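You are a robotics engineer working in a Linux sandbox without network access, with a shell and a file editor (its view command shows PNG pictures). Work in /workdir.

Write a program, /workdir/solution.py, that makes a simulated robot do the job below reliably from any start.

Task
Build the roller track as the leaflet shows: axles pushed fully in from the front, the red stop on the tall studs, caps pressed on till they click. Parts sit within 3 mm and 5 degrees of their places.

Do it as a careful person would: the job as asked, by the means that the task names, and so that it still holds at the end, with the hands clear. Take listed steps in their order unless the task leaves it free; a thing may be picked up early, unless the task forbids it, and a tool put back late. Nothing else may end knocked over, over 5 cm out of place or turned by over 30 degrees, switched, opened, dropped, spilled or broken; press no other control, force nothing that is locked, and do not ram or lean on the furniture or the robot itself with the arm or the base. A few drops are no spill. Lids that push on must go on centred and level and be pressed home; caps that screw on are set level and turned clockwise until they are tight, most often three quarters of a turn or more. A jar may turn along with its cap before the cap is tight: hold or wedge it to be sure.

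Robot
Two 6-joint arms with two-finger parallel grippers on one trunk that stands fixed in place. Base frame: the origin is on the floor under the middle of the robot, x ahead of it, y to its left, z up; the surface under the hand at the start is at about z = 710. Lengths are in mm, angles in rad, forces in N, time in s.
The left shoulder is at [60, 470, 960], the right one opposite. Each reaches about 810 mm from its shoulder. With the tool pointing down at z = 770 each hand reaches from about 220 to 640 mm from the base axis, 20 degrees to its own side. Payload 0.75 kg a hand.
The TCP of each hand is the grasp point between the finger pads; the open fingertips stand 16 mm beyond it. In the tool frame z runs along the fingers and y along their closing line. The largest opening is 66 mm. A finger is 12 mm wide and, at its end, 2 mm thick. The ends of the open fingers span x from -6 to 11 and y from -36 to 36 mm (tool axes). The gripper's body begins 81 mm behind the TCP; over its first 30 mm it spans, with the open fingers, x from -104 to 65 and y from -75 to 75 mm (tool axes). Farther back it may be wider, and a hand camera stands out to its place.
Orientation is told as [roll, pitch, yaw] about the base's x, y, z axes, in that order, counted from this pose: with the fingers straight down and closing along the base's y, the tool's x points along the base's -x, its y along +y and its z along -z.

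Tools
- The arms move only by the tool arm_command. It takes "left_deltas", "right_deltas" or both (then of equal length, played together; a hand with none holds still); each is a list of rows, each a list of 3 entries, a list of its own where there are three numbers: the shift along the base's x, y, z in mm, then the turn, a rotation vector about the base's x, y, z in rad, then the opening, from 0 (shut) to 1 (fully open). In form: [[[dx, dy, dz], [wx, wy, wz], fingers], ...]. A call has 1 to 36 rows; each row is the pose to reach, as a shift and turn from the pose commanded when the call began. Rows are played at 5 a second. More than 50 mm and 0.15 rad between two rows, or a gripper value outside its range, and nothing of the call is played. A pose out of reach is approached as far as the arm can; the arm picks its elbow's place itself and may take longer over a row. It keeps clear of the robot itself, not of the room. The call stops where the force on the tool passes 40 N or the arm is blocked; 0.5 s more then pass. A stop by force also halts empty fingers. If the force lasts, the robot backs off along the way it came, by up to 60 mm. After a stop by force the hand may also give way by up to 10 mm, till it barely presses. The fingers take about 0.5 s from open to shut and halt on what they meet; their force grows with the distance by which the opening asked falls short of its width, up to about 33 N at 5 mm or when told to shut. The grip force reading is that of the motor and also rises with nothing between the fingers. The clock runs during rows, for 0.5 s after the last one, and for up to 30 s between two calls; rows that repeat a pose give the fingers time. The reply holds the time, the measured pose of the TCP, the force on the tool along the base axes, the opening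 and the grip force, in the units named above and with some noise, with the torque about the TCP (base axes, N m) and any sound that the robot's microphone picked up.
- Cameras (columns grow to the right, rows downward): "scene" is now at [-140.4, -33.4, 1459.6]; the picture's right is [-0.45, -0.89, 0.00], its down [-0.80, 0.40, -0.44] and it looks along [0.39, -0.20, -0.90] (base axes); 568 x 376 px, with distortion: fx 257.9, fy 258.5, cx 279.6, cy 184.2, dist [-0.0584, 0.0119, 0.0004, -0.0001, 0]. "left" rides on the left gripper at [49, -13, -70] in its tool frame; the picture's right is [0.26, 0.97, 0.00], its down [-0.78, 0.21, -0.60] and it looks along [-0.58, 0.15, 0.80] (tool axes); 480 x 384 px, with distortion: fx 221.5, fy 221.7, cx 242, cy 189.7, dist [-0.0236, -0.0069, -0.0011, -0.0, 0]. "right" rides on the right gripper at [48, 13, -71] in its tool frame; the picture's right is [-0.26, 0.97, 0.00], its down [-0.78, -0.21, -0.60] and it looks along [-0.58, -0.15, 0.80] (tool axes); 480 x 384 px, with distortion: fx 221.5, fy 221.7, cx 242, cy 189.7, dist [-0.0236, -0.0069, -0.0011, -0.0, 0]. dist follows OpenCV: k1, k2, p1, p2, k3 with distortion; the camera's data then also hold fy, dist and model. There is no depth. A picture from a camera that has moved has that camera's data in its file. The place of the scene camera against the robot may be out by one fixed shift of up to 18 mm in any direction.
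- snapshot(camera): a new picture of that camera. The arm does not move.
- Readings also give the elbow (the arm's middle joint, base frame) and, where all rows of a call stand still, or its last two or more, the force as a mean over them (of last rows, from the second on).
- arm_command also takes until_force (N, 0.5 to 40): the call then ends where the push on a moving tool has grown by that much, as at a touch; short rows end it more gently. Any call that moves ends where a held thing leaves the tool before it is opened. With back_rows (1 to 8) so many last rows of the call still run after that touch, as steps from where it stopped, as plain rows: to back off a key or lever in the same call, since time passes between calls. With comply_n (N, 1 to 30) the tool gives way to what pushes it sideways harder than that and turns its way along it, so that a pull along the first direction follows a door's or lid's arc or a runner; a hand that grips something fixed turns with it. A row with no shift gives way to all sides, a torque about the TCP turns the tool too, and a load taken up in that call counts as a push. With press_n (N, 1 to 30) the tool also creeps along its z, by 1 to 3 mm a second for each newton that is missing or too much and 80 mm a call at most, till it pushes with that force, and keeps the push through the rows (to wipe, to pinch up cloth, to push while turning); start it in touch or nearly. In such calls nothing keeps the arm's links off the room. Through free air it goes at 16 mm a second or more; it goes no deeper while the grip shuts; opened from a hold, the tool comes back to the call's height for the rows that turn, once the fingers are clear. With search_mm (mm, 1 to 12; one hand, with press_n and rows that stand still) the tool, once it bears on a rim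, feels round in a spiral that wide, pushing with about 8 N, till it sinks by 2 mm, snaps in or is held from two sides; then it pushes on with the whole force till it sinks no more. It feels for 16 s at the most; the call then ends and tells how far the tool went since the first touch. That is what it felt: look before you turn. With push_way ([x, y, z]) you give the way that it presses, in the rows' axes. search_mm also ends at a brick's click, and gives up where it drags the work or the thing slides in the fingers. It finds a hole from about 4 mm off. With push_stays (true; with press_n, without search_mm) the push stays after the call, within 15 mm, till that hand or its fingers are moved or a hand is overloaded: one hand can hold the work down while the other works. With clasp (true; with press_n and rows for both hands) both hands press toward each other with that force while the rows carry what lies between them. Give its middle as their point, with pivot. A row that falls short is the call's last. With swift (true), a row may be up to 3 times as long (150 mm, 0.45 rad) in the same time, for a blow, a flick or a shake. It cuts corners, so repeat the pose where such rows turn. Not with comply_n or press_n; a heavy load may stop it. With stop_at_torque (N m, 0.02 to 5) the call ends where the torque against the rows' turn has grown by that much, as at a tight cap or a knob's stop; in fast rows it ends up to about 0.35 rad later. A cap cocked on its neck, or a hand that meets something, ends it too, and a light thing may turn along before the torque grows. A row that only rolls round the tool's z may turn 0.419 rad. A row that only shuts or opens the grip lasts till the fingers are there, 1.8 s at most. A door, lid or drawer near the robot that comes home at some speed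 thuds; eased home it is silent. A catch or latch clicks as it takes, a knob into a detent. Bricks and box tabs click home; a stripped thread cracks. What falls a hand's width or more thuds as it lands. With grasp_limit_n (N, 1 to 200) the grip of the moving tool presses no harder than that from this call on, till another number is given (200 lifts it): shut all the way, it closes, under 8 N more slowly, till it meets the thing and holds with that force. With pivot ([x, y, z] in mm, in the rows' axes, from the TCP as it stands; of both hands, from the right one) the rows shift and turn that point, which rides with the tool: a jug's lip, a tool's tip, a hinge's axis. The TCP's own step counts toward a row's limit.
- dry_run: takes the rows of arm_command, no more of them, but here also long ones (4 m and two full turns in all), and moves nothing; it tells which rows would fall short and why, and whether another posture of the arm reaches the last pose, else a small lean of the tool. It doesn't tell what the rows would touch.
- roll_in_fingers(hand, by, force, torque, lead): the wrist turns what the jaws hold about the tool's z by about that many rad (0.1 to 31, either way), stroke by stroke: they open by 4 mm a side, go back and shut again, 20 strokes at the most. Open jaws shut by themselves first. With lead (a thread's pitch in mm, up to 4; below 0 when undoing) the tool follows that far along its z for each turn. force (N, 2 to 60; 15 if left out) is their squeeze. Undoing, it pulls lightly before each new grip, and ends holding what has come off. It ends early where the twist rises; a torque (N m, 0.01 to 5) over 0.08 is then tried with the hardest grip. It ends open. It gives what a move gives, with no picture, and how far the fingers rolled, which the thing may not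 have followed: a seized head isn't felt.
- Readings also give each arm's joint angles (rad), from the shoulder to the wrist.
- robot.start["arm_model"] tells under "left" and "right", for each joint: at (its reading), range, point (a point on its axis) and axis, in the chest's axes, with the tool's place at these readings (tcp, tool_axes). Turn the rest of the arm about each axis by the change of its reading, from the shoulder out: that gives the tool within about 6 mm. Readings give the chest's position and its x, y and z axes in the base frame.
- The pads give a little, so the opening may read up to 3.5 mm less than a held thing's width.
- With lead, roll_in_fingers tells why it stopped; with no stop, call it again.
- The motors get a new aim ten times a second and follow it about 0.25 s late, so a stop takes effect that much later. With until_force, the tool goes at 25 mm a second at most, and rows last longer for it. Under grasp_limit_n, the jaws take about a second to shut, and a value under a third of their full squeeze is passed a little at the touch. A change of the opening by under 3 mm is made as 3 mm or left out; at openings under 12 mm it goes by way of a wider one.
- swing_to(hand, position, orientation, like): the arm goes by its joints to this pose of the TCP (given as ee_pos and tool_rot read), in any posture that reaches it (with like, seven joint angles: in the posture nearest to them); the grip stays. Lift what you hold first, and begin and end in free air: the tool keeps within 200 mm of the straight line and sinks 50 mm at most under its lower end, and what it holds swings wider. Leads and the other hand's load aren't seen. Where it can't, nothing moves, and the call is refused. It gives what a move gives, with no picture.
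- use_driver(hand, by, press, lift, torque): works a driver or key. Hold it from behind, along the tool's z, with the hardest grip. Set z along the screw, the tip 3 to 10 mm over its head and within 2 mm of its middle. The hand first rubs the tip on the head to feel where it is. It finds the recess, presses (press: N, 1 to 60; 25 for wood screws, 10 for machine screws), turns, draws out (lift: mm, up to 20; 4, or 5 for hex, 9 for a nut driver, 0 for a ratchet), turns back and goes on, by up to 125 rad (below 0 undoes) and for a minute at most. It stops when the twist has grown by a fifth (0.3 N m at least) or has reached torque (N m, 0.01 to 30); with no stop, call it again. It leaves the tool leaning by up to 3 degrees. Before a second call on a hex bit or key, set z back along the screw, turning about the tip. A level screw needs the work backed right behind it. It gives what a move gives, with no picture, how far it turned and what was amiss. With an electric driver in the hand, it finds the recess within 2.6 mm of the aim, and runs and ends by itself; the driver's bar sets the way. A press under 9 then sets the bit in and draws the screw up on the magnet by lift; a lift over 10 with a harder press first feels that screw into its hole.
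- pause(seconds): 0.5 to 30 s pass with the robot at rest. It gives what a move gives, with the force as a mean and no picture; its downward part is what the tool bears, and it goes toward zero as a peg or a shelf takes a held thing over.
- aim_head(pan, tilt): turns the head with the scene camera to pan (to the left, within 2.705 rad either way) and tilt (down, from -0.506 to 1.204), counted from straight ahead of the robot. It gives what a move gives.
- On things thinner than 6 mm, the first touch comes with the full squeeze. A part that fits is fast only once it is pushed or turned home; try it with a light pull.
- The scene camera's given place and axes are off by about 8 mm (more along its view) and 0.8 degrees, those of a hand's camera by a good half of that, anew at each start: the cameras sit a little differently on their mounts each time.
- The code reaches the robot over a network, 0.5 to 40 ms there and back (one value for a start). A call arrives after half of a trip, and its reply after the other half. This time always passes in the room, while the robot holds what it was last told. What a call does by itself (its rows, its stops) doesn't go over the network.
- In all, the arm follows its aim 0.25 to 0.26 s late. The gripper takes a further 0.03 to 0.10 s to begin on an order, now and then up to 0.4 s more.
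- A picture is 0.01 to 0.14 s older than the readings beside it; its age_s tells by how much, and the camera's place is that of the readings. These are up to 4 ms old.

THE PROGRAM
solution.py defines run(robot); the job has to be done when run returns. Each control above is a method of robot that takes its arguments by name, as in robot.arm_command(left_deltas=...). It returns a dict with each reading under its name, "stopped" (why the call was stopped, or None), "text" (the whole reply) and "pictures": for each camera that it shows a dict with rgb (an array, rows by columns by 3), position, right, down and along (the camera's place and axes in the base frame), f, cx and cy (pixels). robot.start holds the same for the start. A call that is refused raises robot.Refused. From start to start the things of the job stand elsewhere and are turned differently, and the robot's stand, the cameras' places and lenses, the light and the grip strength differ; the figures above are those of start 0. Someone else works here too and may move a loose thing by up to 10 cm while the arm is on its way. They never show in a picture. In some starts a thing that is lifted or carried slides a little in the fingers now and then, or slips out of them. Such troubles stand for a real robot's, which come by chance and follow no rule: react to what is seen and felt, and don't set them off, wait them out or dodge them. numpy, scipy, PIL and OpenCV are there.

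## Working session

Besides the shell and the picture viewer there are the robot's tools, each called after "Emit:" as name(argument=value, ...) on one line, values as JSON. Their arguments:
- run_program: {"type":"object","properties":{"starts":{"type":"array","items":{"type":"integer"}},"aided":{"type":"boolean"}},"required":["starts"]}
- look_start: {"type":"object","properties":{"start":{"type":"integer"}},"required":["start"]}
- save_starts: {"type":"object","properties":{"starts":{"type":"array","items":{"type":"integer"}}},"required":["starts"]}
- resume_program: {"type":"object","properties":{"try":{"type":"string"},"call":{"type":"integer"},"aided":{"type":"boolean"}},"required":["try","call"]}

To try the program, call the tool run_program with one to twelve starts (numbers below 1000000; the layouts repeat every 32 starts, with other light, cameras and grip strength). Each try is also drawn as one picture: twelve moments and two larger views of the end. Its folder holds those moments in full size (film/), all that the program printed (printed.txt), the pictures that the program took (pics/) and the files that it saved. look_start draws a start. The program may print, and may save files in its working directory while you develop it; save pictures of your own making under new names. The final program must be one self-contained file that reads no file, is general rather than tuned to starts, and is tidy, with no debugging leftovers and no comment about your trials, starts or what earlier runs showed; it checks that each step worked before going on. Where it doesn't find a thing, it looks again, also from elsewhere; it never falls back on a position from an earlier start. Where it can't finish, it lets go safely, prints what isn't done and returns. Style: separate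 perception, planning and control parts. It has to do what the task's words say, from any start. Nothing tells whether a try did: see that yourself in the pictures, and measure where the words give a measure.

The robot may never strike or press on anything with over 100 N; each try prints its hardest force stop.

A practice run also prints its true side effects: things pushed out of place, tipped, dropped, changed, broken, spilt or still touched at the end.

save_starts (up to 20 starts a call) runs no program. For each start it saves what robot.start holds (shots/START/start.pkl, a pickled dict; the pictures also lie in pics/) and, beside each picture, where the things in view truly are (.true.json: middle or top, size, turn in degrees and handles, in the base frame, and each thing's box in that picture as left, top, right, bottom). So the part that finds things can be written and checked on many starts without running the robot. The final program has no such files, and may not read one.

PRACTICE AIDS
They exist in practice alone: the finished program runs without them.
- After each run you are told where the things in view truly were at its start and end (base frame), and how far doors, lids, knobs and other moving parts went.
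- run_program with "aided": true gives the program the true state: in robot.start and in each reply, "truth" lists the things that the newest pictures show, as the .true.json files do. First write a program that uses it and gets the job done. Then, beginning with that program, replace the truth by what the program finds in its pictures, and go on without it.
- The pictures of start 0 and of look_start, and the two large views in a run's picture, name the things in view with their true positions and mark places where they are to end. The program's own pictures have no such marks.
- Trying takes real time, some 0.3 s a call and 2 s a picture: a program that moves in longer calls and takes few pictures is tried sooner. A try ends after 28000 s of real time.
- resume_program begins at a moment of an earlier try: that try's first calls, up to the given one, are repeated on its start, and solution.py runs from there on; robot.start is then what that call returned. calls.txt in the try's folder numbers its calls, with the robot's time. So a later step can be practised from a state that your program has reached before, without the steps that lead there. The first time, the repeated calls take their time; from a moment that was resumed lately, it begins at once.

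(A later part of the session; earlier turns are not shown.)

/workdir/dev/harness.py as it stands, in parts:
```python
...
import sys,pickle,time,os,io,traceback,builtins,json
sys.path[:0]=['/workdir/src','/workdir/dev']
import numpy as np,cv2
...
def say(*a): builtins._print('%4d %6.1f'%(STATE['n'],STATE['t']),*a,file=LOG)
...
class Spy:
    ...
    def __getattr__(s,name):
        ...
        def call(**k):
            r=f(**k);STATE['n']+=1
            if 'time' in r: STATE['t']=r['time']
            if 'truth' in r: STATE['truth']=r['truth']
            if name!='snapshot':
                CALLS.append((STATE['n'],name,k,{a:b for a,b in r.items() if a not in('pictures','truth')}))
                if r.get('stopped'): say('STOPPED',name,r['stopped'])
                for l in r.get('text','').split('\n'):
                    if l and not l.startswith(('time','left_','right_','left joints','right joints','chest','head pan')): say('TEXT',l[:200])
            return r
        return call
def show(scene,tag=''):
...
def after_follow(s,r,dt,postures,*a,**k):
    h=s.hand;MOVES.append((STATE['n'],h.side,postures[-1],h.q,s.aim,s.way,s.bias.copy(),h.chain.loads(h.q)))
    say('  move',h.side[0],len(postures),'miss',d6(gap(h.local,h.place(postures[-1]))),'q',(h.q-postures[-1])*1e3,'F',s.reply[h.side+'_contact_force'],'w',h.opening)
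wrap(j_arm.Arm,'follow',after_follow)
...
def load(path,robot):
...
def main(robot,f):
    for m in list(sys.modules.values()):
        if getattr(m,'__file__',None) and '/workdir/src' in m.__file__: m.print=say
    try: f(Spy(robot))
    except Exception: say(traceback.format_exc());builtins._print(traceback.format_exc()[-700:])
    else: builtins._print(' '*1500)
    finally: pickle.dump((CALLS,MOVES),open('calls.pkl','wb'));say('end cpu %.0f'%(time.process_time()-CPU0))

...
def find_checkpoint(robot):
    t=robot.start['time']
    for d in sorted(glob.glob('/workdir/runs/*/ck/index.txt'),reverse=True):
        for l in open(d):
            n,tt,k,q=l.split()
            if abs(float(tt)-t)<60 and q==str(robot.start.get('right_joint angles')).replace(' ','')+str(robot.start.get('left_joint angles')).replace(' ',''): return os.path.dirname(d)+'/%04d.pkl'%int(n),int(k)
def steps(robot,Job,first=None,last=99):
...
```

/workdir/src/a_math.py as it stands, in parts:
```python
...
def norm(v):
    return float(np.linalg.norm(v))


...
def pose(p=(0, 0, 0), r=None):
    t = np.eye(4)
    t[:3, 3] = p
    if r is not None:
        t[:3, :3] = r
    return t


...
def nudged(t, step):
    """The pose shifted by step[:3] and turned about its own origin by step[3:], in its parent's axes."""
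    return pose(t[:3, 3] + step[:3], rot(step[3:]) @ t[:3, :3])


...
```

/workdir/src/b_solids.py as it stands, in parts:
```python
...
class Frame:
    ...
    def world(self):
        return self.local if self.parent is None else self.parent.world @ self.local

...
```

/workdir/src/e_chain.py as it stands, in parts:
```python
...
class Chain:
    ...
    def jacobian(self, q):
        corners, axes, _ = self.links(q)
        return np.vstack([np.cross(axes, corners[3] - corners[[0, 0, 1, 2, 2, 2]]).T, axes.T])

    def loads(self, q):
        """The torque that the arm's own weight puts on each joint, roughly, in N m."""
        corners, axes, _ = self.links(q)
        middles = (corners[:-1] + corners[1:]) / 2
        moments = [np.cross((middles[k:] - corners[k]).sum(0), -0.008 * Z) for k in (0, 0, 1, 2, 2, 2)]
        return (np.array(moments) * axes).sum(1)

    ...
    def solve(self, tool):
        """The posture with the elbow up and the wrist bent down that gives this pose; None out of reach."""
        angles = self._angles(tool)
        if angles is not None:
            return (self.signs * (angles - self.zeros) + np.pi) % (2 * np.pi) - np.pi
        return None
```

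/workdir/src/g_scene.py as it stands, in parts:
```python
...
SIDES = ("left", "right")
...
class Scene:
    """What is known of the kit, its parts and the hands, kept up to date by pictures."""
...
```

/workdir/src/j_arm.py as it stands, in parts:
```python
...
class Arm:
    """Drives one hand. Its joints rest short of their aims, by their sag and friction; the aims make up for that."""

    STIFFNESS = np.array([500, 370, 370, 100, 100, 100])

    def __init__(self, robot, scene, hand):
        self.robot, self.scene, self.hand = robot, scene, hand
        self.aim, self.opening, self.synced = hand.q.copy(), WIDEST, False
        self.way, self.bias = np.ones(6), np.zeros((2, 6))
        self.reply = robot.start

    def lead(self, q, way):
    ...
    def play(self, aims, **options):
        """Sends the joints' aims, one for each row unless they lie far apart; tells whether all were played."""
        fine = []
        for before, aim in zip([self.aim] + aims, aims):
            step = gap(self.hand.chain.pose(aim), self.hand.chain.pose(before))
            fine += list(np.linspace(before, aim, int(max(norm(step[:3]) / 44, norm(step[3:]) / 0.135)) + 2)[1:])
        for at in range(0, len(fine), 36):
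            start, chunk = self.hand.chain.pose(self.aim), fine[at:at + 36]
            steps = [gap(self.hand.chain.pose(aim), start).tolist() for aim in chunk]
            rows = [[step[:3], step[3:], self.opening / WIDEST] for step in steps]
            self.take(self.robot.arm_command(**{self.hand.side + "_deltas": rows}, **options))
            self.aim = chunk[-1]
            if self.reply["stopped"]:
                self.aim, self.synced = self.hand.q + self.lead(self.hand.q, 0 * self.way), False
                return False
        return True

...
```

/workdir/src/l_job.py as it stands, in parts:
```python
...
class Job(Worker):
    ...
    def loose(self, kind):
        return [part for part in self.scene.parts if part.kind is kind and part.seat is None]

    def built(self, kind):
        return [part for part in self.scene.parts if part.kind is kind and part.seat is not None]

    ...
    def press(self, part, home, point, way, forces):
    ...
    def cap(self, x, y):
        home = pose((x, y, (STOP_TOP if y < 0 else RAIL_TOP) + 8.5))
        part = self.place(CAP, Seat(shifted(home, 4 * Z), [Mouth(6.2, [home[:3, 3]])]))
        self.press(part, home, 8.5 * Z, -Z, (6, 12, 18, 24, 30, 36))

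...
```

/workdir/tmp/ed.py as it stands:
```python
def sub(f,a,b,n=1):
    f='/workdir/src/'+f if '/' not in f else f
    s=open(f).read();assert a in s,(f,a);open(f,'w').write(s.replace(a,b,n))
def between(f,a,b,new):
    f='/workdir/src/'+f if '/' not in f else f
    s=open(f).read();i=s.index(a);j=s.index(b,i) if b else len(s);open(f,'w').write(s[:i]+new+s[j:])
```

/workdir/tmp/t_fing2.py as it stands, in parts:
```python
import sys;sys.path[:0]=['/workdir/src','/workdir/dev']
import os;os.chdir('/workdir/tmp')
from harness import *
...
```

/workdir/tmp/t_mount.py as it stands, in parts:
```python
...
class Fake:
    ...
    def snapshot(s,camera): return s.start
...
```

Emit:
resume_program(try="runs/013_start12", call=489, aided=true)

```text
start 12: the program ran to its end; ended at 835 s after 348 calls; force stops 0; side effects: none; picture: runs/016_start12/film.png
truly, at the start (base frame, mm): blue side rail middle [308.0, -155.0, 743.0], turned -90.0 degrees; blue side rail middle [356.0, -155.0, 743.0], turned -90.0 degrees; orange roller middle [339.0, 161.0, 737.0], turned -90.0 degrees; headed axle middle [354.0, -370.0, 734.0], turned -90.0 degrees; orange roller middle [339.0, 103.0, 737.0], turned -90.0 degrees; headed axle middle [354.0, -420.0, 734.0], turned -90.0 degrees; orange roller middle [339.0, 45.0, 737.0], turned -90.0 degrees; headed axle middle [354.0, -470.0, 734.0], turned -90.0 degrees; orange roller middle [451.0, 161.0, 737.0], turned -90.0 degrees; headed axle middle [506.0, -370.0, 734.0], turned -90.0 degrees; orange roller middle [451.0, 103.0, 737.0], turned -90.0 degrees; headed axle middle [506.0, -420.0, 734.0], turned -90.0 degrees; orange roller middle [451.0, 45.0, 737.0], turned -90.0 degrees; headed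 axle middle [506.0, -470.0, 734.0], turned -90.0 degrees; red end stop middle [571.0, -155.0, 733.0], turned -90.0 degrees; yellow stud cap middle [549.0, 165.0, 730.0], turned -90.0 degrees
truly, at the end (base frame, mm): blue side rail middle [516.0, -155.0, 755.0], turned 90.0 degrees; blue side rail middle [420.0, -155.0, 755.0], turned -90.0 degrees; orange roller middle [469.0, -176.0, 763.0], turned -90.0 degrees; headed axle middle [354.0, -370.0, 734.0], turned -90.0 degrees; orange roller middle [468.0, -218.0, 763.0], turned -90.0 degrees; headed axle middle [354.0, -420.0, 734.0], turned -90.0 degrees; orange roller middle [468.0, -261.0, 762.0], turned -90.0 degrees; headed axle middle [354.0, -470.0, 734.0], turned -90.0 degrees; orange roller middle [468.0, -135.0, 763.0], turned -91.0 degrees; headed axle middle [506.0, -370.0, 734.0], turned -90.0 degrees; orange roller middle [469.0, -92.0, 762.0], turned -90.0 degrees; headed axle middle [506.0, -420.0, 734.0], turned -90.0 degrees; orange roller middle [469.0, -51.0, 763.0], turned -90.0 degrees; headed axle middle [506.0, -470.0, 734.0], turned -90.0 degrees; red end stop middle [468.0, -298.0, 787.0], turned 0.0 degrees; yellow stud cap middle [367.0, 5.0, 730.0], turned -137.0 degrees
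```

```bash
cd /workdir; cut -c1-200 runs/016_start12/log.txt | grep -v ' look ' | sed 's/ q \[[^]]*\]//' | head -150
```

```text
 489  458.9 resumed /workdir/runs/013_start12/ck/0489.pkl
 489  458.9 === step 15 stop ()
 489  458.9 direct 7.112406309363248 right
 491  470.4   move r 47 miss [ 0.8  0.4 -1.5 -0.2  0.1  0. ] F [1.1, 1.4, 1.7] w 66.0
 493  471.7   move r 2 miss [ 0.4 -1.   0.4  0.2 -0.1  0. ] F [2.0, 0.5, 0.0] w 66.0
 495  473.0   move r 3 miss [ 1.5 -0.   1.1  0.3 -0.2 -0.1] F [-1.5, 0.2, 2.3] w 36.0
 497  474.1   move r 2 miss [-0.4 -1.  -0.2 -0.4 -0.2 -0.3] F [1.2, -0.2, 2.1] w 36.0
 500  476.4   move r 3 miss [-1.7 -0.7  0.8 -0.   0.  -0.1] F [9.2, 4.1, -3.8] w 19.2
 501  481.8   move r 23 miss [-1.8 -0.8 -0.6 -0.1  0.1  0.3] F [1.3, 1.0, 1.8] w 19.2
 503  487.3   move l 15 miss [ 2.4 -0.4  0.6 -0.1 -0.2  0.1] F [-3.6, 8.0, 0.4] w 66.0
 506  488.5   move r 1 miss [-1.1 -1.5 -1.1 -0.2  0.2 -0.2] F [-7.0, -1.7, -0.3] w 19.2
 508  488.5 keys 39.2 [-1.2 -1.  39.2 -1.2 -0.8 39.1]
 509  489.6   move r 1 miss [-0.3 -0.4 -0.5 -0.2  0.2  0.1] F [-6.0, -2.1, 0.7] w 19.2
 511  489.6 keys 35.2 [-0.6 -0.3 34.4 -0.6 -0.3 34.8]
 512  494.6   move r 20 miss [-0.8 -0.5 -0.8 -0.2  0.4  0.1] F [-0.7, -1.1, 1.3] w 19.2
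 514  494.6 keys 25.700000000000003 [-0.2 -0.2 24.9 -0.2 -0.5 25.3]
 515  496.0   move r 3 miss [ 0.6  0.1 -0.1 -0.1 -0.1 -0.1] F [2.0, 0.3, 1.4] w 19.2
 517  496.0 keys 3 [ 0.2 -0.2  2.5  0.2  0.2  2.9]
 518  497.1   move r 1 miss [ 0.3  0.3 -0.7 -0.2  0.2  0.1] F [1.5, -1.1, 3.1] w 19.2
 520  497.1 keys 0.5 [ 0.3  0.5 -0.2  0.3  0.4 -0.2]
 522  500.8   move r 3 miss [-0.3  0.9 -1.4  0.1  0.2  0.1] F [-0.4, 0.0, -3.4] w 27.0
 524  500.8 placed stop [-0.3  0.4 -0.1 -0.3  0.2 -0.4]
 525  502.1 == checkpoint stop; resume call 525 cpu 6
 525  502.1 === step 16 cap (48, -143.1)
 525  502.1 direct 40 None
 525  502.1 relay 5.1178321411026095 left [-150.   120.     8.5]
 526  532.4   move l 17 miss [-0.7 -0.6  1.   0.   0.1  0.2] F [5.0, -3.2, -2.2] w 66.0
 528  533.4   move l 2 miss [-0.5  0.1 -1.8  0.1  0.2  0.3] F [-6.2, 2.8, 2.4] w 66.0
 530  534.7   move l 3 miss [0.1 1.4 1.1 0.1 0.2 0.3] F [-5.6, 2.8, 1.3] w 34.1
 532  535.7   move l 2 miss [-0.1  0.6 -0.2  0.2 -0.3 -0.3] F [-3.3, 2.1, 2.3] w 34.1
 535  537.9   move l 3 miss [-1.5  1.1  0.2  0.1  0.  -0.1] F [5.0, -4.4, -3.6] w 17.1
 536  541.9   move l 16 miss [-4.4 -0.1  2.4 -0.   0.2  0.4] F [-1.9, 5.6, 1.2] w 17.1
 538  552.8   move r 36 miss [ 0.4  1.3  2.4  0.1 -0.4 -0.1] F [0.6, -0.3, 1.4] w 66.0
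 541  554.3   move l 3 miss [-0.1 -0.1  2.6 -0.3 -0.1 -0.2] F [-3.8, 6.6, 2.2] w 17.1
 543  554.3 keys 3 [0.5 0.3 5.8]
 544  555.4   move l 1 miss [ 1.3 -0.   1.8 -0.3  0.   0.1] F [-3.2, 6.9, 2.8] w 17.1
 546  555.4 keys 0.5 [ 0.8 -0.3  3. ]
 548  558.1   move l 3 miss [ 1.  -0.2  3.3 -0.  -0.2 -0. ] F [2.6, -6.4, -3.3] w 24.8
 551  564.0   move l 22 miss [ 1.6  0.3 -1.1 -0.   0.3  0.2] F [5.0, -2.2, -0.1] w 24.8
 552  570.1   move r 27 miss [ 1.6  1.1  1.5  0.2 -0.2 -0. ] F [1.0, 1.2, 2.1] w 66.0
 554  571.2   move r 2 miss [-0.7  0.8  0.3 -0.3 -0.  -0. ] F [0.7, 0.7, 2.5] w 66.0
 556  572.5   move r 3 miss [-1.4 -0.7 -0.1 -0.4  0.3 -0. ] F [-2.0, -1.5, 2.6] w 34.1
 558  573.4   move r 1 miss [-0.7 -0.2  1.4 -0.1  0.   0.1] F [0.4, 1.3, 2.9] w 34.1
 561  575.6   move r 3 miss [ 0.3 -0.9  1.7 -0.  -0.1 -0. ] F [4.7, 5.9, -3.0] w 0.0
 562  580.0   move r 18 miss [ 1.   1.1  0.9  0.2 -0.2 -0.2] F [0.5, 0.7, 2.4] w 0.0
 564  587.6   move l 23 miss [ 2.3 -0.  -0.4  0.2 -0.3 -0. ] F [-3.7, 6.9, 0.1] w 66.0
 567  588.7   move r 1 miss [ 0.8  0.7  1.1  0.1 -0.3 -0.2] F [1.5, 0.1, 2.7] w 0.0
 569  588.7 keys 13.2 [ 0.9  0.4 14.3]
 570  589.8   move r 1 miss [ 0.8 -0.1 -0.4  0.  -0.2 -0.3] F [0.4, -0.1, 1.5] w 0.0
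 572  589.8 keys 9.2 [0.8 0.  8.9]
 573  594.6   move r 20 miss [ 0.5 -1.5  2.5 -0.1  0.   0.3] F [-2.7, -2.2, 12.7] w 0.0
 575  594.6 keys -0.2999999999999998 [ 0.5 -1.2  2. ]
 576  595.6   move r 1 miss [ 0.3 -0.9  1.5 -0.   0.   0.2] F [-1.4, -1.7, 14.2] w 0.0
 578  595.6 keys 0.5 [ 0.4 -1.2  2.1]
 580  598.2   move r 4 miss [ 0.6  0.2 -3.  -0.1  0.2 -0.1] F [0.3, 0.4, -3.1] w 25.1
 582  598.2 placed cap [-0.5 -1.  -1.9]
 584  600.6   move r 1 miss [ 2.1  0.7  3.   0.  -0.5 -0. ] F [6.8, 2.2, -1.2] w 0.0
 587  602.0   move r 3 miss [ 0.   0.7 -0.5 -0.   0.   0.2] F [1.5, 0.6, 1.6] w 0.0
 590  603.3   move r 2 miss [ 0.6  0.8 -1.5 -0.  -0.1  0.2] F [1.6, 0.1, 1.5] w 0.0
 592  603.3 press 0 True [1.6, 0.1, 1.5] [ 0.6  0.8 -1.6] [0. 0. 0.]
 595  604.7 press 6 True [-0.6, -0.5, 3.0] [-2.  -1.  -6.3] [0. 0. 0.]
 598  606.1 press 12 True [4.7, 1.8, 10.9] [-2.  -1.  -6.4] [0. 0. 0.]
 601  607.6 press 18 True [6.0, 1.9, 15.2] [-2.  -1.1 -6.5] [0. 0. 0.]
 604  609.0 press 24 True [1.6, 1.2, 15.2] [-2.  -1.  -6.4] [0. 0. 0.]
 607  610.4 press 30 True [4.7, 3.1, 19.7] [-2.  -1.  -6.4] [0. 0. 0.]
 610  611.8 press 36 True [7.2, 3.3, 23.8] [-2.  -1.1 -6.5] [0. 0. 0.]
 611  613.6   move r 4 miss [ 0.5 -0.4 -0.5 -0.3  0.4  0.1] F [-0.5, 0.3, -3.1] w 0.0
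 614  614.7 pressed [0. 0. 0.]
 615  616.0 == checkpoint cap; resume call 615 cpu 45
 615  616.0 === step 17 cap (-48, -143.1)
 615  616.0 direct 40 None
 615  616.0 relay 6.209980624721055 left [-150.   120.     8.5]
 616  639.0   move l 15 miss [-0.5  1.4  0.  -0.1  0.   0.1] F [5.5, -4.0, -2.7] w 66.0
 618  640.0   move l 2 miss [-0.4 -0.7 -1.  -0.2 -0.1  0.2] F [-4.9, 5.1, 1.7] w 66.0
 620  641.2   move l 3 miss [ 1.2 -1.5  0.2  0.  -0.4 -0.6] F [-5.1, 3.8, 3.2] w 34.1
 622  642.1   move l 1 miss [ 1.5 -1.2 -0.1 -0.  -0.2 -0.3] F [-5.3, 3.8, 1.9] w 34.1
 625  644.2   move l 3 miss [ 0.9  0.2  0.6 -0.1 -0.1 -0. ] F [6.5, -4.3, -3.1] w 16.7
 626  648.4   move l 17 miss [-2.8 -1.6  1.9 -0.2  0.1  0. ] F [-1.9, 5.0, 1.2] w 16.7
 627  655.3   move r 22 miss [ 1.  -0.4 -0.6  0.   0.2 -0.1] F [5.1, 2.6, -1.4] w 66.0
 630  656.8   move l 3 miss [-1.7 -1.3  0.1 -0.   0.3  0.1] F [0.1, 0.0, 1.8] w 16.7
 632  656.8 keys 3 [-1.5 -0.6  2.7]
 633  657.8   move l 1 miss [ 1.1 -1.1  0.7 -0.1 -0.3  0.2] F [-1.7, 5.6, 2.5] w 16.7
 635  657.8 keys 0.5 [ 0.4 -1.   0.6]
 637  661.2   move l 3 miss [ 0.1  1.   0.6  0.2 -0.1  0. ] F [2.6, -5.7, -3.2] w 24.8
 640  666.6   move l 20 miss [ 1.  -0.5 -0.5  0.1  0.4  0.2] F [3.0, -2.4, 0.0] w 24.8
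 641  670.3   move r 15 miss [ 0.6 -2.6 -1.  -0.3  0.   0.1] F [-2.7, -4.1, 2.3] w 66.0
 643  671.4   move r 2 miss [ 0.6  1.4 -1.9 -0.2  0.1 -0.1] F [0.5, 1.1, 1.5] w 66.0
 645  672.6   move r 3 miss [-1.6  0.3 -0.9 -0.1  0.1  0.1] F [-0.6, 1.3, 2.4] w 34.1
 647  673.5   move r 1 miss [-1.2  0.2  1.1  0.1  0.1 -0. ] F [1.2, 0.3, 2.2] w 34.1
 650  675.6   move r 3 miss [-0.2 -0.7  0.7 -0.3  0.1  0.3] F [4.3, 6.1, -3.7] w 17.1
 651  679.6   move r 16 miss [-1.7 -0.8  0.4  0.2  0.1 -0.1] F [1.1, 1.8, 1.5] w 17.1
 653  687.2   move l 23 miss [ 0.5  1.6  0.1  0.1 -0.   0.1] F [-3.4, 4.9, 1.5] w 66.0
 656  688.7   move r 2 miss [-1.  -0.4  0.2 -0.2  0.2  0.2] F [-5.1, -1.3, 1.3] w 17.1
 658  688.7 keys 13.2 [-1.3 -0.6 13.5]
 659  689.7   move r 1 miss [-0.2  0.3 -0.7 -0.1  0.2  0.1] F [-4.4, -2.0, 1.0] w 17.1
 661  689.7 keys 9.2 [0.  0.3 9.3]
 662  694.6   move r 20 miss [-0.7  0.5 -1.   0.1 -0.1  0.3] F [0.5, -0.4, 3.3] w 17.1
 664  694.6 keys -0.2999999999999998 [-0.5  0.7 -1.6]
 666  697.3   move r 4 miss [-0.9 -0.  -0.3  0.   0.1  0.1] F [0.6, 0.1, -4.0] w 25.1
 668  697.3 placed cap [-0.3  0.8 -2.4]
 670  699.8   move r 1 miss [-1.5 -0.4 -0.6 -0.  -0.2  0. ] F [1.0, 1.3, 1.0] w 0.0
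 673  701.1   move r 2 miss [-0.9 -0.5  0.6 -0.   0.   0. ] F [-0.5, -0.2, 2.1] w 0.0
 676  702.4   move r 2 miss [ 0.  -0.9  2.4 -0.   0.  -0.1] F [-7.9, -3.3, 6.1] w 0.0
 678  702.4 press 0 True [-7.9, -3.3, 6.1] [ 0.4 -0.8  2.2] [-0.1  0.7  2. ]
 681  703.9 press 6 True [0.4, -0.9, 11.0] [ 0.8 -0.5  2. ] [-0.3  0.7  1.7]
 682  705.3 TEXT heard: snap
 684  705.3 press 12 True [-0.8, -1.1, 13.4] [ 0.6 -0.9  0.9] [-0.6  0.4  0.8]
 687  706.9 press 18 True [0.6, -0.5, 23.3] [ 0.6 -0.8  0.8] [-0.6  0.4  0.9]
 690  708.4 press 24 True [2.5, -0.2, 25.4] [ 0.5 -0.8  0.9] [-0.8  0.4  1.6]
 693  709.9 press 30 True [3.9, 0.9, 32.1] [ 0.5 -0.8  0.8] [-0.7  0.4  1.4]
 696  711.4 press 36 True [4.3, 1.5, 35.6] [ 0.5 -0.8  0.8] [-0.7  0.4  1.3]
 697  713.1   move r 3 miss [-0.4 -0.5 -2.1 -0.1  0.2  0. ] F [-0.2, -0.6, -4.4] w 0.0
 700  714.2 pressed [-0.5  0.5  0.8]
 701  715.6 == checkpoint cap; resume call 701 cpu 77
 701  715.6 === step 18 cap (48, 143.1)
 701  715.6 direct 10.273917287420868 left
 702  720.4   move l 17 miss [0.7 0.7 1.1 0.1 0.  0.3] F [0.8, -0.5, 1.0] w 66.0
 704  721.5   move l 2 miss [ 1.5 -0.4  0.8  0.1  0.1 -0.2] F [-3.7, 4.3, 3.1] w 66.0
 706  722.9   move l 3 miss [ 1.7  1.  -1.4 -0.1  0.1 -0.1] F [-4.1, 3.2, 3.0] w 34.1
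 708  723.7   move l 1 miss [-0.2  0.   0.1 -0.1  0.  -0.1] F [-4.5, 4.3, 2.4] w 34.1
 711  725.8   move l 3 miss [-0.1 -0.2  4.  -0.3 -0.2  0.1] F [5.6, -5.5, -3.0] w 17.1
 712  728.5   move l 9 miss [-0.1  0.4 -0.7  0.2  0.   0. ] F [0.7, -0.9, 1.9] w 17.1
 713  734.4   move r 20 miss [ 0.8  0.4 -1.2 -0.2  0.  -0.1] F [-7.5, -3.2, 0.8] w 66.0
 716  735.6   move l 2 miss [ 0.7 -0.1 -0.7 -0.   0.2 -0.1] F [-4.1, 6.4, 1.7] w 17.1
 718  735.6 keys 13.2 [ 0.7 -0.1 12.3]
 719  736.5   move l 1 miss [ 1.   0.5 -1.1  0.   0.2 -0. ] F [0.2, -0.1, 1.2] w 17.1
 721  736.5 keys 9.2 [0.9 0.1 8.7]
 722  741.2   move l 20 miss [-0.1 -0.7  0.1  0.  -0.1  0.1] F [-5.0, 5.9, 2.4] w 17.1
 724  741.2 keys -0.2999999999999998 [ 0.  -0.3 -0.6]
 726  743.4   move l 3 miss [ 1.8  0.8  0.8  0.1 -0.3  0.1] F [7.6, -6.0, -1.9] w 25.1
 728  743.4 placed cap [-0.5  0.3 -2.9]
 730  749.1   move l 18 miss [ 0.4 -0.1 -2.   0.3  0.   0.1] F [4.1, -2.1, 0.4] w 25.1
 731  753.8   move r 18 miss [ 0.3  0.3  1.   0.3 -0.2 -0. ] F [1.4, 0.7, 1.8] w 0.0
 734  754.9   move r 2 miss [ 1.6 -0.1 -1.2 -0.2 -0.1 -0. ] F [-5.8, -6.7, 1.5] w 0.0
 737  755.7   move r 1 miss [ 2.3  0.7  2.3  0.4 -0.7  0.1] F [0.8, 0.3, 3.5] w 0.0
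 739  755.7 press 0 True [0.8, 0.3, 3.5] [2.  1.  1.8] [1.  0.7 0.2]
 742  757.0 press 6 True [5.4, 6.6, 9.7] [1.7 0.4 1.5] [ 0.7  0.3 -0.1]
 745  758.2 press 12 True [1.8, 2.2, 11.9] [ 1.5 -0.1  1.3] [ 0.7 -0.  -0.2]
 748  759.5 press 18 True [6.7, 7.2, 17.1] [ 1.4 -0.5  1. ] [ 1.   0.2 -0.7]
 751  760.8 press 24 True [9.4, 8.4, 20.3] [ 1.5 -0.5  0.9] [ 0.9  0.  -0.6]
 754  762.0 press 30 True [9.7, 9.0, 21.8] [ 1.4 -0.5  0.9] [ 0.9  0.1 -0.7]
 757  763.3 press 36 True [16.0, 16.7, 27.3] [ 1.1 -0.6  1.2] [ 0.6 -0.  -0.3]
 758  764.9   move r 3 miss [ 2.2  1.4  5.5  0.5 -0.8  0.1] F [5.0, 5.0, -2.3] w 0.0
 761  766.5 pressed [ 1.4  0.8 -0.3]
 762  767.6 == checkpoint cap; resume call 762 cpu 83
 762  767.6 === step 19 cap (-48, 143.1)
 762  767.6 direct 9.130331464133654 left
 764  774.0   move r 22 miss [ 0.7  0.6  0.1  0.1  0.2 -0.1] F [4.5, 0.6, 0.2] w 65.7
 765  778.4   move l 19 miss [-1.6  1.7 -0.5 -0.1  0.1 -0. ] F [-4.8, 3.8, 2.2] w 66.0
 767  779.5   move l 2 miss [-0.4  0.8 -1.2  0.4 -0.2  0.1] F [-5.8, 3.8, 2.8] w 66.0
```

View /workdir/runs/016_start12/film.png

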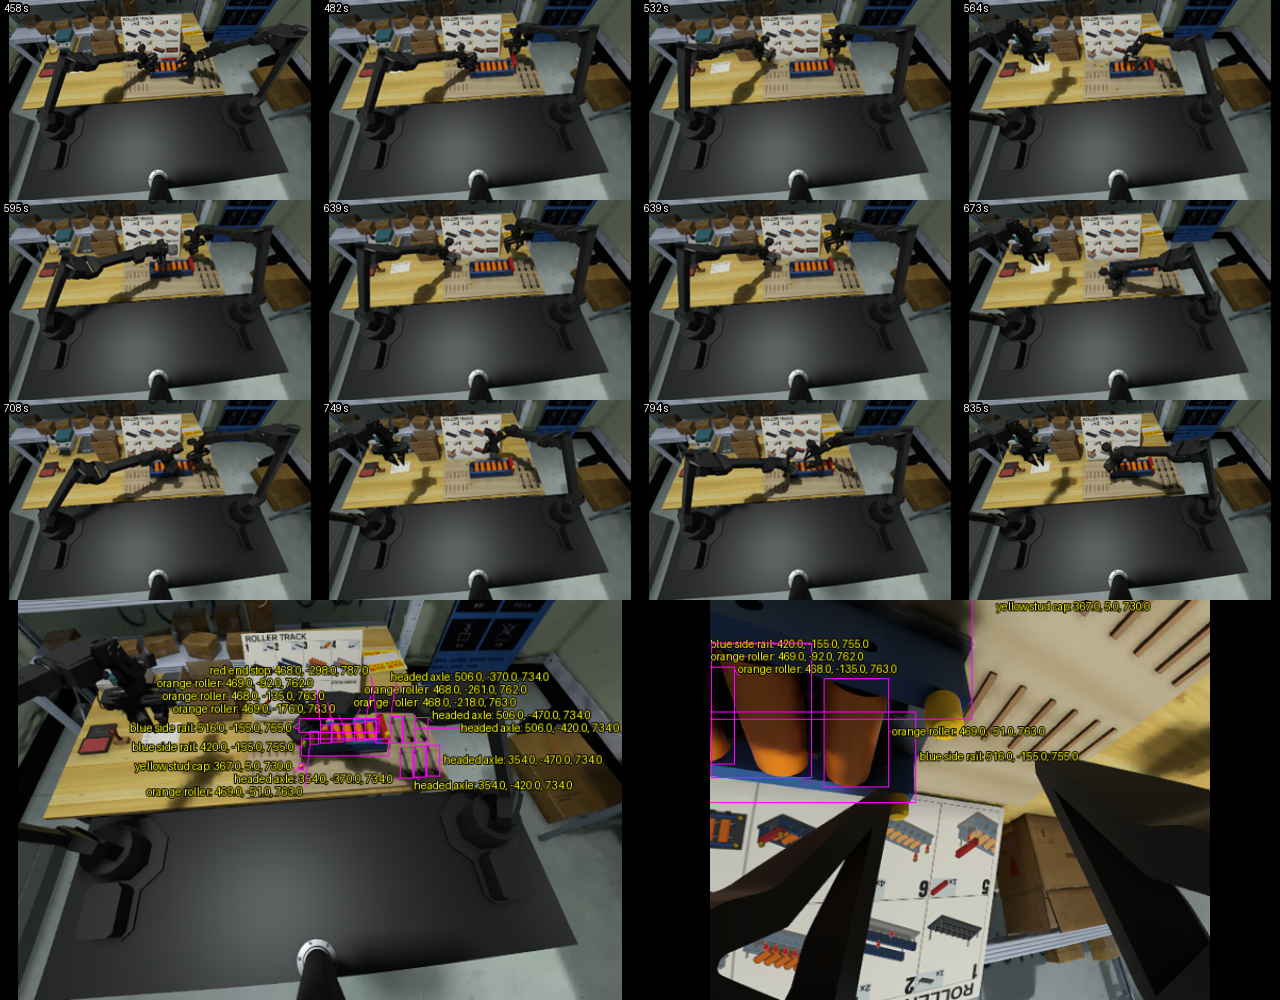

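```bash
cd /workdir; cut -c1-200 runs/016_start12/log.txt | grep -v ' look ' | sed 's/ q \[[^]]*\]//' | tail -32; cat > tmp/t_stiff.py <<'E'
import sys;sys.path[:0]=['/workdir/src','/workdir/dev']
import os;os.chdir('/workdir/tmp')
from harness import *
from l_job import *
P=builtins._print
w=load('/workdir/runs/013_start12/ck/0489.pkl',None)
calls,moves=pickle.load(open('/workdir/runs/016_start12/calls.pkl','rb'))
mv={m[0]:m for m in moves}
aim={}
for n,name,k,r in calls:
    if name!='arm_command': continue
    side='left' if 'left_deltas' in k else 'right';h=w.scene.hands[SIDES.index(side)]
    row=k[side+'_deltas'][-1]
    if n in mv: aim[side]=mv[n][4]
    elif side in aim: aim[side]=h.chain.solve(nudged(h.chain.pose(aim[side]),np.r_[row[0],row[1]]))
    else: continue
    if (590<=n<=610 or 676<=n<=696 or 737<=n<=757 or n>805) and side=='right':
        q=np.array(r[side+'_joint angles'])[JOINTS];J=h.chain.jacobian(q)
        tau=-(J[:3].T@np.array(r[side+'_contact_force'])/1000+J[3:].T@np.array(r[side+'_moment']))
        P(n,'e',(aim[side]-q)*1e3,'tau',tau,'L',h.chain.loads(q)[1:3],'lever',J[2,1:3])
E
python tmp/t_stiff.py
```

```text
 776  794.0   move r 27 miss [-0.1 -1.6 -1.8 -0.   0.2 -0.3] F [-4.9, -3.0, 1.9] w 65.7
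 779  795.0   move l 1 miss [ 1.6 -0.8 -0.6  0.1 -0.   0. ] F [1.7, -1.1, 0.9] w 17.1
 781  795.0 keys 13.2 [ 1.1 -0.8 13. ]
 782  795.9   move l 1 miss [-0.  -1.2 -0.1 -0.2  0.1 -0. ] F [-0.1, -1.5, 2.3] w 17.1
 784  795.9 keys 9.2 [ 0.9 -0.5  8.9]
 785  800.7   move l 20 miss [ 0.8 -2.6  5.7 -0.6 -0.6 -0.5] F [0.9, -0.9, 11.0] w 17.1
 787  800.7 keys -0.2999999999999998 [ 1.6 -2.9  6.1]
 788  801.9   move l 2 miss [-1.   2.1 -0.3  0.   0.2 -0.1] F [3.2, -4.3, -3.3] w 17.1
 790  801.9 keys 13.2 [-1.9  1.8 12. ]
 791  802.8   move l 1 miss [ 0.8  0.8  1.4 -0.1 -0.   0.2] F [-2.1, 6.4, 1.8] w 17.1
 793  802.8 keys 9.2 [ 0.6  0.6 12.3]
 794  803.8   move l 1 miss [-0.3 -0.7  0.5 -0.1  0.1  0.1] F [-3.3, 6.6, 1.7] w 17.1
 796  803.8 keys 9.2 [ 0.4 -0.4  8.3]
 797  808.5   move l 20 miss [-0.4  1.  -1.2  0.2 -0.1 -0.2] F [0.6, -0.4, 1.5] w 17.1
 799  808.5 keys -0.2999999999999998 [-0.5  0.6 -1.3]
 801  811.0   move l 4 miss [ 0.7 -1.8 -1.2  0.1 -0.2 -0. ] F [3.5, -6.0, -2.9] w 24.8
 803  811.0 placed cap [ 0.5  0.5 -3.1]
 805  817.2   move l 20 miss [-0.8  0.3 -1.3  0.4  0.4  0.1] F [4.1, -2.9, 0.9] w 24.8
 806  821.3   move r 17 miss [ 1.2  1.2  2.5  0.  -0.4  0.1] F [1.0, 0.3, 1.8] w 0.0
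 809  822.4   move r 2 miss [ 0.5  0.2  0.7 -0.   0.  -0.1] F [0.9, 1.7, 2.2] w 0.0
 812  823.5   move r 2 miss [ 0.7  1.4  2.3  0.2 -0.2  0.1] F [0.4, 0.7, 4.4] w 0.0
 814  823.5 press 0 True [0.4, 0.7, 4.4] [0.8 1.2 1.9] [0.8 0.4 0.1]
 817  824.8 press 6 True [2.0, 2.8, 11.2] [1.1 1.2 1.4] [ 1.2  0.4 -0.1]
 820  826.1 press 12 True [2.3, 2.3, 12.2] [0.6 0.6 1.4] [ 0.8 -0.1 -0.3]
 823  827.4 press 18 True [4.4, 5.8, 17.6] [0.1 0.4 1.3] [ 0.7 -0.1 -0.5]
 826  828.7 press 24 True [3.5, 5.3, 18.0] [0.1 0.1 0.9] [ 0.8 -0.2 -0.7]
 829  830.0 press 30 True [7.8, 13.8, 24.5] [-0.1 -0.   0.9] [ 0.7 -0.1 -0.7]
 832  831.3 press 36 True [7.1, 9.6, 27.5] [-0.2  0.   0.9] [ 0.6 -0.1 -0.7]
 833  833.0   move r 3 miss [-0.4  1.5 -0.3 -0.   0.1  0.3] F [-0.5, -0.3, -3.4] w 0.0
 836  834.1 pressed [ 0.8  0.5 -0.1]
 837  835.3 == checkpoint cap; resume call 837 cpu 90
 837  835.3 end cpu 90
590 e [-4.3 -4.8  1.5  5.3  0.6 -6.6] tau [0.2 0.8 0.8 0.1 0.2 0. ] L [7.7 3.2] lever [-491.  -264.7]
593 e [-3.2 -4.1  3.1  3.8 -0.4 -1.2] tau [ 0.2  1.5  0.7  0.  -0.  -0. ] L [7.7 3.2] lever [-488.2 -260.6]
596 e [-2.3  3.4  6.1 -1.7 -0.  -0.9] tau [-0.   6.   4.5 -0.1  0.9  0. ] L [7.7 3.2] lever [-488.3 -260.6]
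599 e [-1.5 11.   8.8  1.3  1.5 -0.6] tau [ 0.1  8.2  6.  -0.1  1.1  0. ] L [7.7 3.2] lever [-488.  -260.3]
602 e [-1.8 21.1 12.4 -0.2  4.5 -1.4] tau [-0.2  7.9  4.9 -0.2  0.6 -0. ] L [7.7 3.2] lever [-488.4 -261.1]
605 e [-1.8 29.7 14.6 -1.   5.4 -1.4] tau [-0.7 10.5  7.1 -0.3  1.1  0.1] L [7.7 3.2] lever [-488.4 -261.1]
608 e [-1.7 37.4 18.2  0.2  5.  -2.3] tau [-0.3 12.6  8.8 -0.3  1.4 -0. ] L [7.7 3.2] lever [-488.  -260.8]
676 e [  1.7   6.5 -12.3  -0.6 -14.2   2. ] tau [-0.2  1.2 -2.  -0.1 -1.9  0. ] L [6.2 2.8] lever [-401.8 -235.3]
679 e [-1.  11.9  4.3  4.4 -6.6 -1.9] tau [ 0.4  4.3  2.4  0.2 -0.2  0. ] L [6.2 2.8] lever [-402.5 -236.1]
682 e [-0.4 15.9  6.4  3.8 -5.2 -2.1] tau [ 0.2  5.2  2.6  0.1 -0.3  0. ] L [6.2 2.8] lever [-402.1 -235.1]
685 e [-0.5 22.8  8.2  2.9 -5.1 -1.1] tau [ 0.3  9.1  5.3  0.  -0.3  0. ] L [6.2 2.8] lever [-401.4 -234.4]
688 e [-1.2 29.  14.3  3.5 -3.8 -2.1] tau [ 0.4 10.3  6.6  0.1  0.2  0.1] L [6.2 2.8] lever [-401.7 -234.7]
691 e [-0.5 37.6 17.1  1.8 -1.8  1.3] tau [ 0.3 13.1  8.8  0.   0.5  0. ] L [6.2 2.8] lever [-402.4 -235.9]
694 e [-0.5 43.5 19.6  3.  -2.1 -1. ] tau [ 0.1 14.5  9.8 -0.1  0.5  0. ] L [6.2 2.8] lever [-402.4 -235.9]
737 e [ 1.3 -2.9 -2.1  5.4  1.8  0.2] tau [0.2 2.3 1.5 0.1 0.4 0. ] L [9.  3.7] lever [-645.4 -380.5]
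740 e [-1.2  6.6  4.4  0.4 10.8 -0.8] tau [-0.6  7.4  6.1  0.   2.4  0. ] L [9.  3.7] lever [-644.2 -379.3]
743 e [-0.5 16.3 15.6  4.9  9.4 -1. ] tau [-0.3  8.4  5.7  0.1  2.1  0.1] L [9.  3.7] lever [-643.8 -378.9]
746 e [-0.6 26.6 18.8  2.3 19.5  3.9] tau [-0.3 12.4  9.4  0.1  3.5  0. ] L [9.  3.7] lever [-643.6 -378.6]
749 e [ 2.1 37.5 24.9  0.3 25.5  4.6] tau [ 0.4 15.1 11.6  0.3  4.4  0. ] L [9.  3.7] lever [-643.6 -378.6]
752 e [-1.2 47.7 29.6 10.9 31.3 -5.6] tau [ 0.2 16.4 12.7  0.3  5.   0. ] L [9.  3.7] lever [-643.  -378.1]
755 e [-2.6 59.9 38.  12.4 36.6 -6.4] tau [-0.5 21.1 17.4  0.3  7.   0. ] L [8.9 3.7] lever [-643.3 -378.7]
806 e [ -0.6  -2.9   3.6   6.9 -10.   -3.7] tau [ 0.3  1.1  0.8  0.1  0.2 -0. ] L [8.3 3.5] lever [-582.  -343.6]
809 e [ -2.9  -4.1   3.2   4.3 -12.4  -8.8] tau [-0.2  1.4  1.2  0.   0.3  0. ] L [8.3 3.4] lever [-581.6 -339.8]
812 e [ -3.2  -2.3   4.9   0.4 -10.    0.6] tau [-0.1  2.5  1.6  0.   0.3 -0. ] L [8.3 3.4] lever [-582.5 -339.8]
815 e [-1.7  6.7  7.5  7.3 12.5 -7. ] tau [-0.2  7.   5.   0.2  1.5  0. ] L [8.3 3.4] lever [-583.2 -340.5]
818 e [-3.9 16.7 10.2  9.8 12.  -6.3] tau [ 0.2  7.8  5.4  0.2  1.7 -0.1] L [8.3 3.4] lever [-581.9 -339.2]
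821 e [-3.1 26.5 18.1  8.3 13.6 -3.3] tau [-0.1 11.3  8.3  0.4  2.6  0.1] L [8.3 3.4] lever [-581.8 -339.1]
824 e [-0.7 36.  20.1  8.  19.3 -0.1] tau [-0.4 11.6  8.4  0.2  2.8  0. ] L [8.3 3.4] lever [-581.1 -338.4]
827 e [-3.6 45.1 27.3 13.3 23.6 -6.2] tau [-1.5 16.6 13.6  0.2  4.8 -0. ] L [8.3 3.4] lever [-581.2 -338.5]
830 e [-2.8 55.  31.8 12.2 28.3 -5.8] tau [-0.3 18.1 13.6  0.5  4.6  0. ] L [8.3 3.4] lever [-581.2 -338.5]
833 e [ -4.3 -53.2  -5.5  -0.4  -3.1   0.3] tau [-0.1 -1.9 -1.2 -0.1 -0.2 -0. ] L [8.2 3.5] lever [-582.1 -345.5]
834 e [ -4.3 -52.2  -3.5  -0.4  -3.1   0.3] tau [ 0.  -1.4 -0.3 -0.   0.2  0. ] L [8.3 3.5] lever [-582.9 -346.5]
```

```bash
cd /workdir; PYTHONPATH=tmp python - <<'E'
from ed import *
sub('j_arm.py','[500, 370, 370, 100, 100, 100]','[500, 265, 370, 100, 170, 100]')
sub('/workdir/dev/harness.py','''                for l in r.get('text','').split('\\n'):
                    if l and not l.startswith(('time','left_','right_','left joints','right joints','chest','head pan')): say('TEXT',l[:200])
''','''            for l in r.get('text','').split('\\n'):
                if l and not l.startswith(('time','left_','right_','left joints','right joints','chest','head pan')) and (name!='snapshot' or 'heard' in l): say('TEXT',name,l[:200])
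''')
E
cat > solution.py <<'E'
import sys;sys.path[:0]=['/workdir/src','/workdir/dev']
from harness import *
from l_job import *
def f(r):
    w=steps(r,Job,last=-1)
    say(r.snapshot(camera='left')['text'])
    caps=w.loose(CAP);say([c.world[:3,3] for c in caps])
    keep=min(caps,key=lambda c:norm(c.world[:2,3]-(81,320)))
    for c in caps:
        if c is not keep: c.seat=c.world
    look=Scene.look
    def lk(s,*a,**k):
        look(s,*a,**k);say('truth',[(t['centre'],t['tilt'],t['foot_top_z']) for t in STATE['truth'] if 'cap' in t['name']])
    Scene.look=lk
    w.cap(-48,143.1)
def run(robot): main(robot,f)
E
```

```text
(no output)
```

Emit:
resume_program(try="runs/013_start12", call=489, aided=true)

```text
start 12: the program ran to its end; ended at 506 s after 64 calls; force stops 0; side effects: none; picture: runs/017_start12/film.png
truly, at the start (base frame, mm): blue side rail middle [308.0, -155.0, 743.0], turned -90.0 degrees; blue side rail middle [356.0, -155.0, 743.0], turned -90.0 degrees; orange roller middle [339.0, 161.0, 737.0], turned -90.0 degrees; headed axle middle [354.0, -370.0, 734.0], turned -90.0 degrees; orange roller middle [339.0, 103.0, 737.0], turned -90.0 degrees; headed axle middle [354.0, -420.0, 734.0], turned -90.0 degrees; orange roller middle [339.0, 45.0, 737.0], turned -90.0 degrees; headed axle middle [354.0, -470.0, 734.0], turned -90.0 degrees; orange roller middle [451.0, 161.0, 737.0], turned -90.0 degrees; headed axle middle [506.0, -370.0, 734.0], turned -90.0 degrees; orange roller middle [451.0, 103.0, 737.0], turned -90.0 degrees; headed axle middle [506.0, -420.0, 734.0], turned -90.0 degrees; orange roller middle [451.0, 45.0, 737.0], turned -90.0 degrees; headed axle middle [506.0, -470.0, 734.0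], turned -90.0 degrees; red end stop middle [571.0, -155.0, 733.0], turned -90.0 degrees; yellow stud cap middle [549.0, 165.0, 730.0], turned -90.0 degrees
truly, at the end (base frame, mm): blue side rail middle [516.0, -155.0, 755.0], turned 90.0 degrees; blue side rail middle [420.0, -155.0, 755.0], turned -90.0 degrees; orange roller middle [469.0, -175.0, 763.0], turned -90.0 degrees; headed axle middle [354.0, -370.0, 734.0], turned -90.0 degrees; orange roller middle [468.0, -217.0, 763.0], turned -90.0 degrees; headed axle middle [354.0, -420.0, 734.0], turned -90.0 degrees; orange roller middle [468.0, -261.0, 762.0], turned -90.0 degrees; headed axle middle [354.0, -470.0, 734.0], turned -90.0 degrees; orange roller middle [468.0, -134.0, 763.0], turned -91.0 degrees; headed axle middle [506.0, -370.0, 734.0], turned -90.0 degrees; orange roller middle [469.0, -91.0, 762.0], turned -90.0 degrees; headed axle middle [506.0, -420.0, 734.0], turned -90.0 degrees; orange roller middle [469.0, -51.0, 763.0], turned -90.0 degrees; headed axle middle [506.0, -470.0, 734.0], turned -90.0 degrees; red end stop middle [571.0, -155.0, 733.0], turned -90.0 degrees; yellow stud cap middle [421.0, -12.0, 785.0], turned -124.0 degrees
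```

```bash
cd /workdir; cut -c1-200 runs/017_start12/log.txt | grep -v ' look ' | sed 's/ q \[[^]]*\]//' | head -90
```

```text
 489  458.9 resumed /workdir/runs/013_start12/ck/0489.pkl
 490  458.9 taken
 490  458.9 [array([ 80.4, 272.5,   7.8]), array([ 80.5, 320.6,   8.3]), array([ 61.8, 218.3,   7.8]), array([ 80.6, 175.9,   7.4])]
 490  458.9 direct 4.385588556251157 left
 492  463.3   move l 10 miss [ 1.5  2.1  1.7  0.1  0.1 -0.1] F [3.5, -3.0, -3.2] w 66.0
 493  463.3 truth [([549.0, 165.0, 730.0], 0, [722.0, 739.0])]
 494  464.3   move l 2 miss [ 0.5 -0.   2.1  0.2  0.1 -0.1] F [-4.5, 3.3, 2.0] w 66.0
 495  464.3 truth [([549.0, 165.0, 730.0], 0, [722.0, 739.0])]
 496  465.5   move l 3 miss [ 0.  -0.9 -1.5 -0.   0.  -0. ] F [-4.0, 3.3, 3.3] w 34.1
 497  465.5 truth [([549.0, 165.0, 730.0], 0, [722.0, 739.0])]
 498  466.3   move l 1 miss [-0.7 -0.1 -0.2  0.1 -0.1  0. ] F [-5.0, 2.6, 2.2] w 34.1
 499  466.3 truth [([549.0, 165.0, 730.0], 0, [722.0, 739.0])]
 501  468.4   move l 3 miss [ 0.   0.8  1.9 -0.  -0.4  0.1] F [4.9, -2.9, -2.8] w 17.1
 502  471.8   move l 12 miss [ 0.5 -0.8 -0.8  0.1 -0.1  0. ] F [1.1, -0.3, 2.1] w 17.1
 504  471.8 truth [([421.0, -14.0, 808.0], 0, [800.0, 817.0])]
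 505  474.5   move l 2 miss [ 0.   1.  -1.7  0.1  0.1  0.1] F [-0.5, 1.3, 1.9] w 17.1
 507  474.5 truth [([421.0, -12.0, 802.0], 1, [793.0, 810.0])]
 507  474.5 keys 13.2 [ 0.4  0.7 13.8]
 508  475.6   move l 1 miss [ 0.2 -0.  -0.6 -0.1  0.   0.1] F [1.5, -0.5, 1.5] w 17.1
 510  475.6 truth [([421.0, -12.0, 795.0], 1, [787.0, 804.0])]
 510  475.6 keys 9.2 [0.  0.6 7.1]
 511  476.5   move l 1 miss [ 0.6  0.9  1.6  0.2 -0.  -0.2] F [2.8, -4.0, -2.8] w 17.1
 513  476.5 truth [([421.0, -12.0, 800.0], 1, [791.0, 809.0])]
 513  476.5 keys 9.2 [-0.3  0.7 10.2]
 514  481.4   move l 20 miss [-0.9  0.4 -2.5  0.3  0.4  0.1] F [-1.9, 2.0, 2.5] w 16.7
 516  481.4 truth [([421.0, -12.0, 787.0], 3, [778.0, 796.0])]
 516  481.4 keys -0.2999999999999998 [-0.1  0.5 -2. ]
 518  483.7   move l 3 miss [ 0.4 -0.9  0.7 -0.2  0.2  0.4] F [4.1, -6.3, -2.8] w 24.8
 520  483.7 truth [([421.0, -12.0, 786.0], 0, [777.0, 794.0])]
 520  483.7 placed cap [ 0.1 -0.3 -2.9]
 522  489.5   move l 17 miss [-0.2  0.3 -1.3  0.4  0.4 -0.1] F [3.1, -2.5, 0.8] w 24.8
 523  493.2   move r 15 miss [ 0.2  1.2  0.5 -0.  -0.1 -0.1] F [0.9, 0.7, 2.3] w 0.0
 525  493.2 truth [([421.0, -12.0, 786.0], 0, [777.0, 794.0])]
 526  494.4   move r 2 miss [-0.4 -0.2 -1.2 -0.3 -0.1  0.1] F [-0.7, 0.3, 2.4] w 0.0
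 528  494.4 truth [([421.0, -12.0, 786.0], 0, [777.0, 794.0])]
 529  495.4   move r 1 miss [ 0.2  0.9  2.6  0.1 -0.3 -0.1] F [0.1, -1.6, 5.4] w 0.0
 531  495.4 truth [([421.0, -12.0, 786.0], 0, [777.0, 794.0])]
 531  495.4 press 0 True [0.1, -1.6, 5.4] [0.  0.1 2. ] [1.1 0.2 0.1]
 534  496.7 truth [([421.0, -12.0, 786.0], 0, [777.0, 794.0])]
 534  496.7 press 6 True [0.8, 1.2, 10.1] [0.  0.3 1.7] [1.  0.4 0.1]
 537  498.0 truth [([421.0, -12.0, 786.0], 1, [777.0, 794.0])]
 537  498.0 press 12 True [-0.1, 1.0, 18.4] [-0.2  0.3  1.3] [ 1.1  0.4 -0.2]
 538  499.3 TEXT arm_command heard: snap
 540  499.3 truth [([421.0, -12.0, 785.0], 0, [776.0, 793.0])]
 540  499.3 press 18 True [4.2, 6.1, 21.3] [-0.4  0.   0.4] [ 0.6  0.1 -1.1]
 543  500.6 truth [([421.0, -12.0, 785.0], 0, [776.0, 793.0])]
 543  500.6 press 24 True [1.6, 0.3, 26.1] [-0.4 -0.   0.4] [ 0.5  0.1 -1. ]
 546  501.9 truth [([420.0, -12.0, 785.0], 1, [776.0, 793.0])]
 546  501.9 press 30 True [2.1, 1.4, 27.3] [-0.6 -0.1  0.5] [ 0.4  0.  -1. ]
 549  503.2 truth [([420.0, -12.0, 785.0], 0, [776.0, 793.0])]
 549  503.2 press 36 True [4.2, 6.4, 37.6] [-0.3 -0.1  0.4] [ 0.6  0.1 -1. ]
 550  504.9   move r 3 miss [ 0.5 -0.4  0.2  0.1  0.  -0.1] F [-0.4, 0.2, -3.7] w 0.0
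 553  506.0 truth [([421.0, -12.0, 785.0], 0, [776.0, 793.0])]
 553  506.0 pressed [ 0.5  0.1 -1.2]
 553  506.0 end cpu 7
```

```bash
cd /workdir; cat > solution.py <<'E'
import sys;sys.path[:0]=['/workdir/src','/workdir/dev']
from harness import *
from l_job import *
def f(r):
    w=steps(r,Job,last=-1)
    for c in w.built(CAP)[::-1]:
        p=c.world[:3,3]
        if p[1]>0:
            say('cap',p);home=pose((np.sign(p[0])*48,143.1,62.5))
            w.press(c,home,8.5*Z,-Z,(6,12,18,24,30,34,38))
def run(robot): main(robot,f)
E
```

```text
(no output)
```

Emit:
resume_program(try="runs/016_start12", call=837, aided=true)

```text
start 12: the program ran to its end; ended at 869 s after 70 calls; force stops 0; side effects: none; picture: runs/018_start12/film.png
truly, at the start (base frame, mm): blue side rail middle [308.0, -155.0, 743.0], turned -90.0 degrees; blue side rail middle [356.0, -155.0, 743.0], turned -90.0 degrees; orange roller middle [339.0, 161.0, 737.0], turned -90.0 degrees; headed axle middle [354.0, -370.0, 734.0], turned -90.0 degrees; orange roller middle [339.0, 103.0, 737.0], turned -90.0 degrees; headed axle middle [354.0, -420.0, 734.0], turned -90.0 degrees; orange roller middle [339.0, 45.0, 737.0], turned -90.0 degrees; headed axle middle [354.0, -470.0, 734.0], turned -90.0 degrees; orange roller middle [451.0, 161.0, 737.0], turned -90.0 degrees; headed axle middle [506.0, -370.0, 734.0], turned -90.0 degrees; orange roller middle [451.0, 103.0, 737.0], turned -90.0 degrees; headed axle middle [506.0, -420.0, 734.0], turned -90.0 degrees; orange roller middle [451.0, 45.0, 737.0], turned -90.0 degrees; headed axle middle [506.0, -470.0, 734.0], turned -90.0 degrees; red end stop middle [571.0, -155.0, 733.0], turned -90.0 degrees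; yellow stud cap middle [549.0, 165.0, 730.0], turned -90.0 degrees
truly, at the end (base frame, mm): blue side rail middle [516.0, -155.0, 755.0], turned 90.0 degrees; blue side rail middle [420.0, -155.0, 755.0], turned -90.0 degrees; orange roller middle [469.0, -176.0, 763.0], turned -90.0 degrees; headed axle middle [354.0, -370.0, 734.0], turned -90.0 degrees; orange roller middle [468.0, -218.0, 763.0], turned -90.0 degrees; headed axle middle [354.0, -420.0, 734.0], turned -90.0 degrees; orange roller middle [468.0, -261.0, 762.0], turned -90.0 degrees; headed axle middle [354.0, -470.0, 734.0], turned -90.0 degrees; orange roller middle [468.0, -135.0, 763.0], turned -90.0 degrees; headed axle middle [506.0, -370.0, 734.0], turned -90.0 degrees; orange roller middle [469.0, -92.0, 762.0], turned -90.0 degrees; headed axle middle [506.0, -420.0, 734.0], turned -90.0 degrees; orange roller middle [469.0, -51.0, 763.0], turned -90.0 degrees; headed axle middle [506.0, -470.0, 734.0], turned -90.0 degrees; red end stop middle [468.0, -298.0, 787.0], turned 0.0 degrees; yellow stud cap middle [367.0, 5.0, 730.0], turned -137.0 degrees
```

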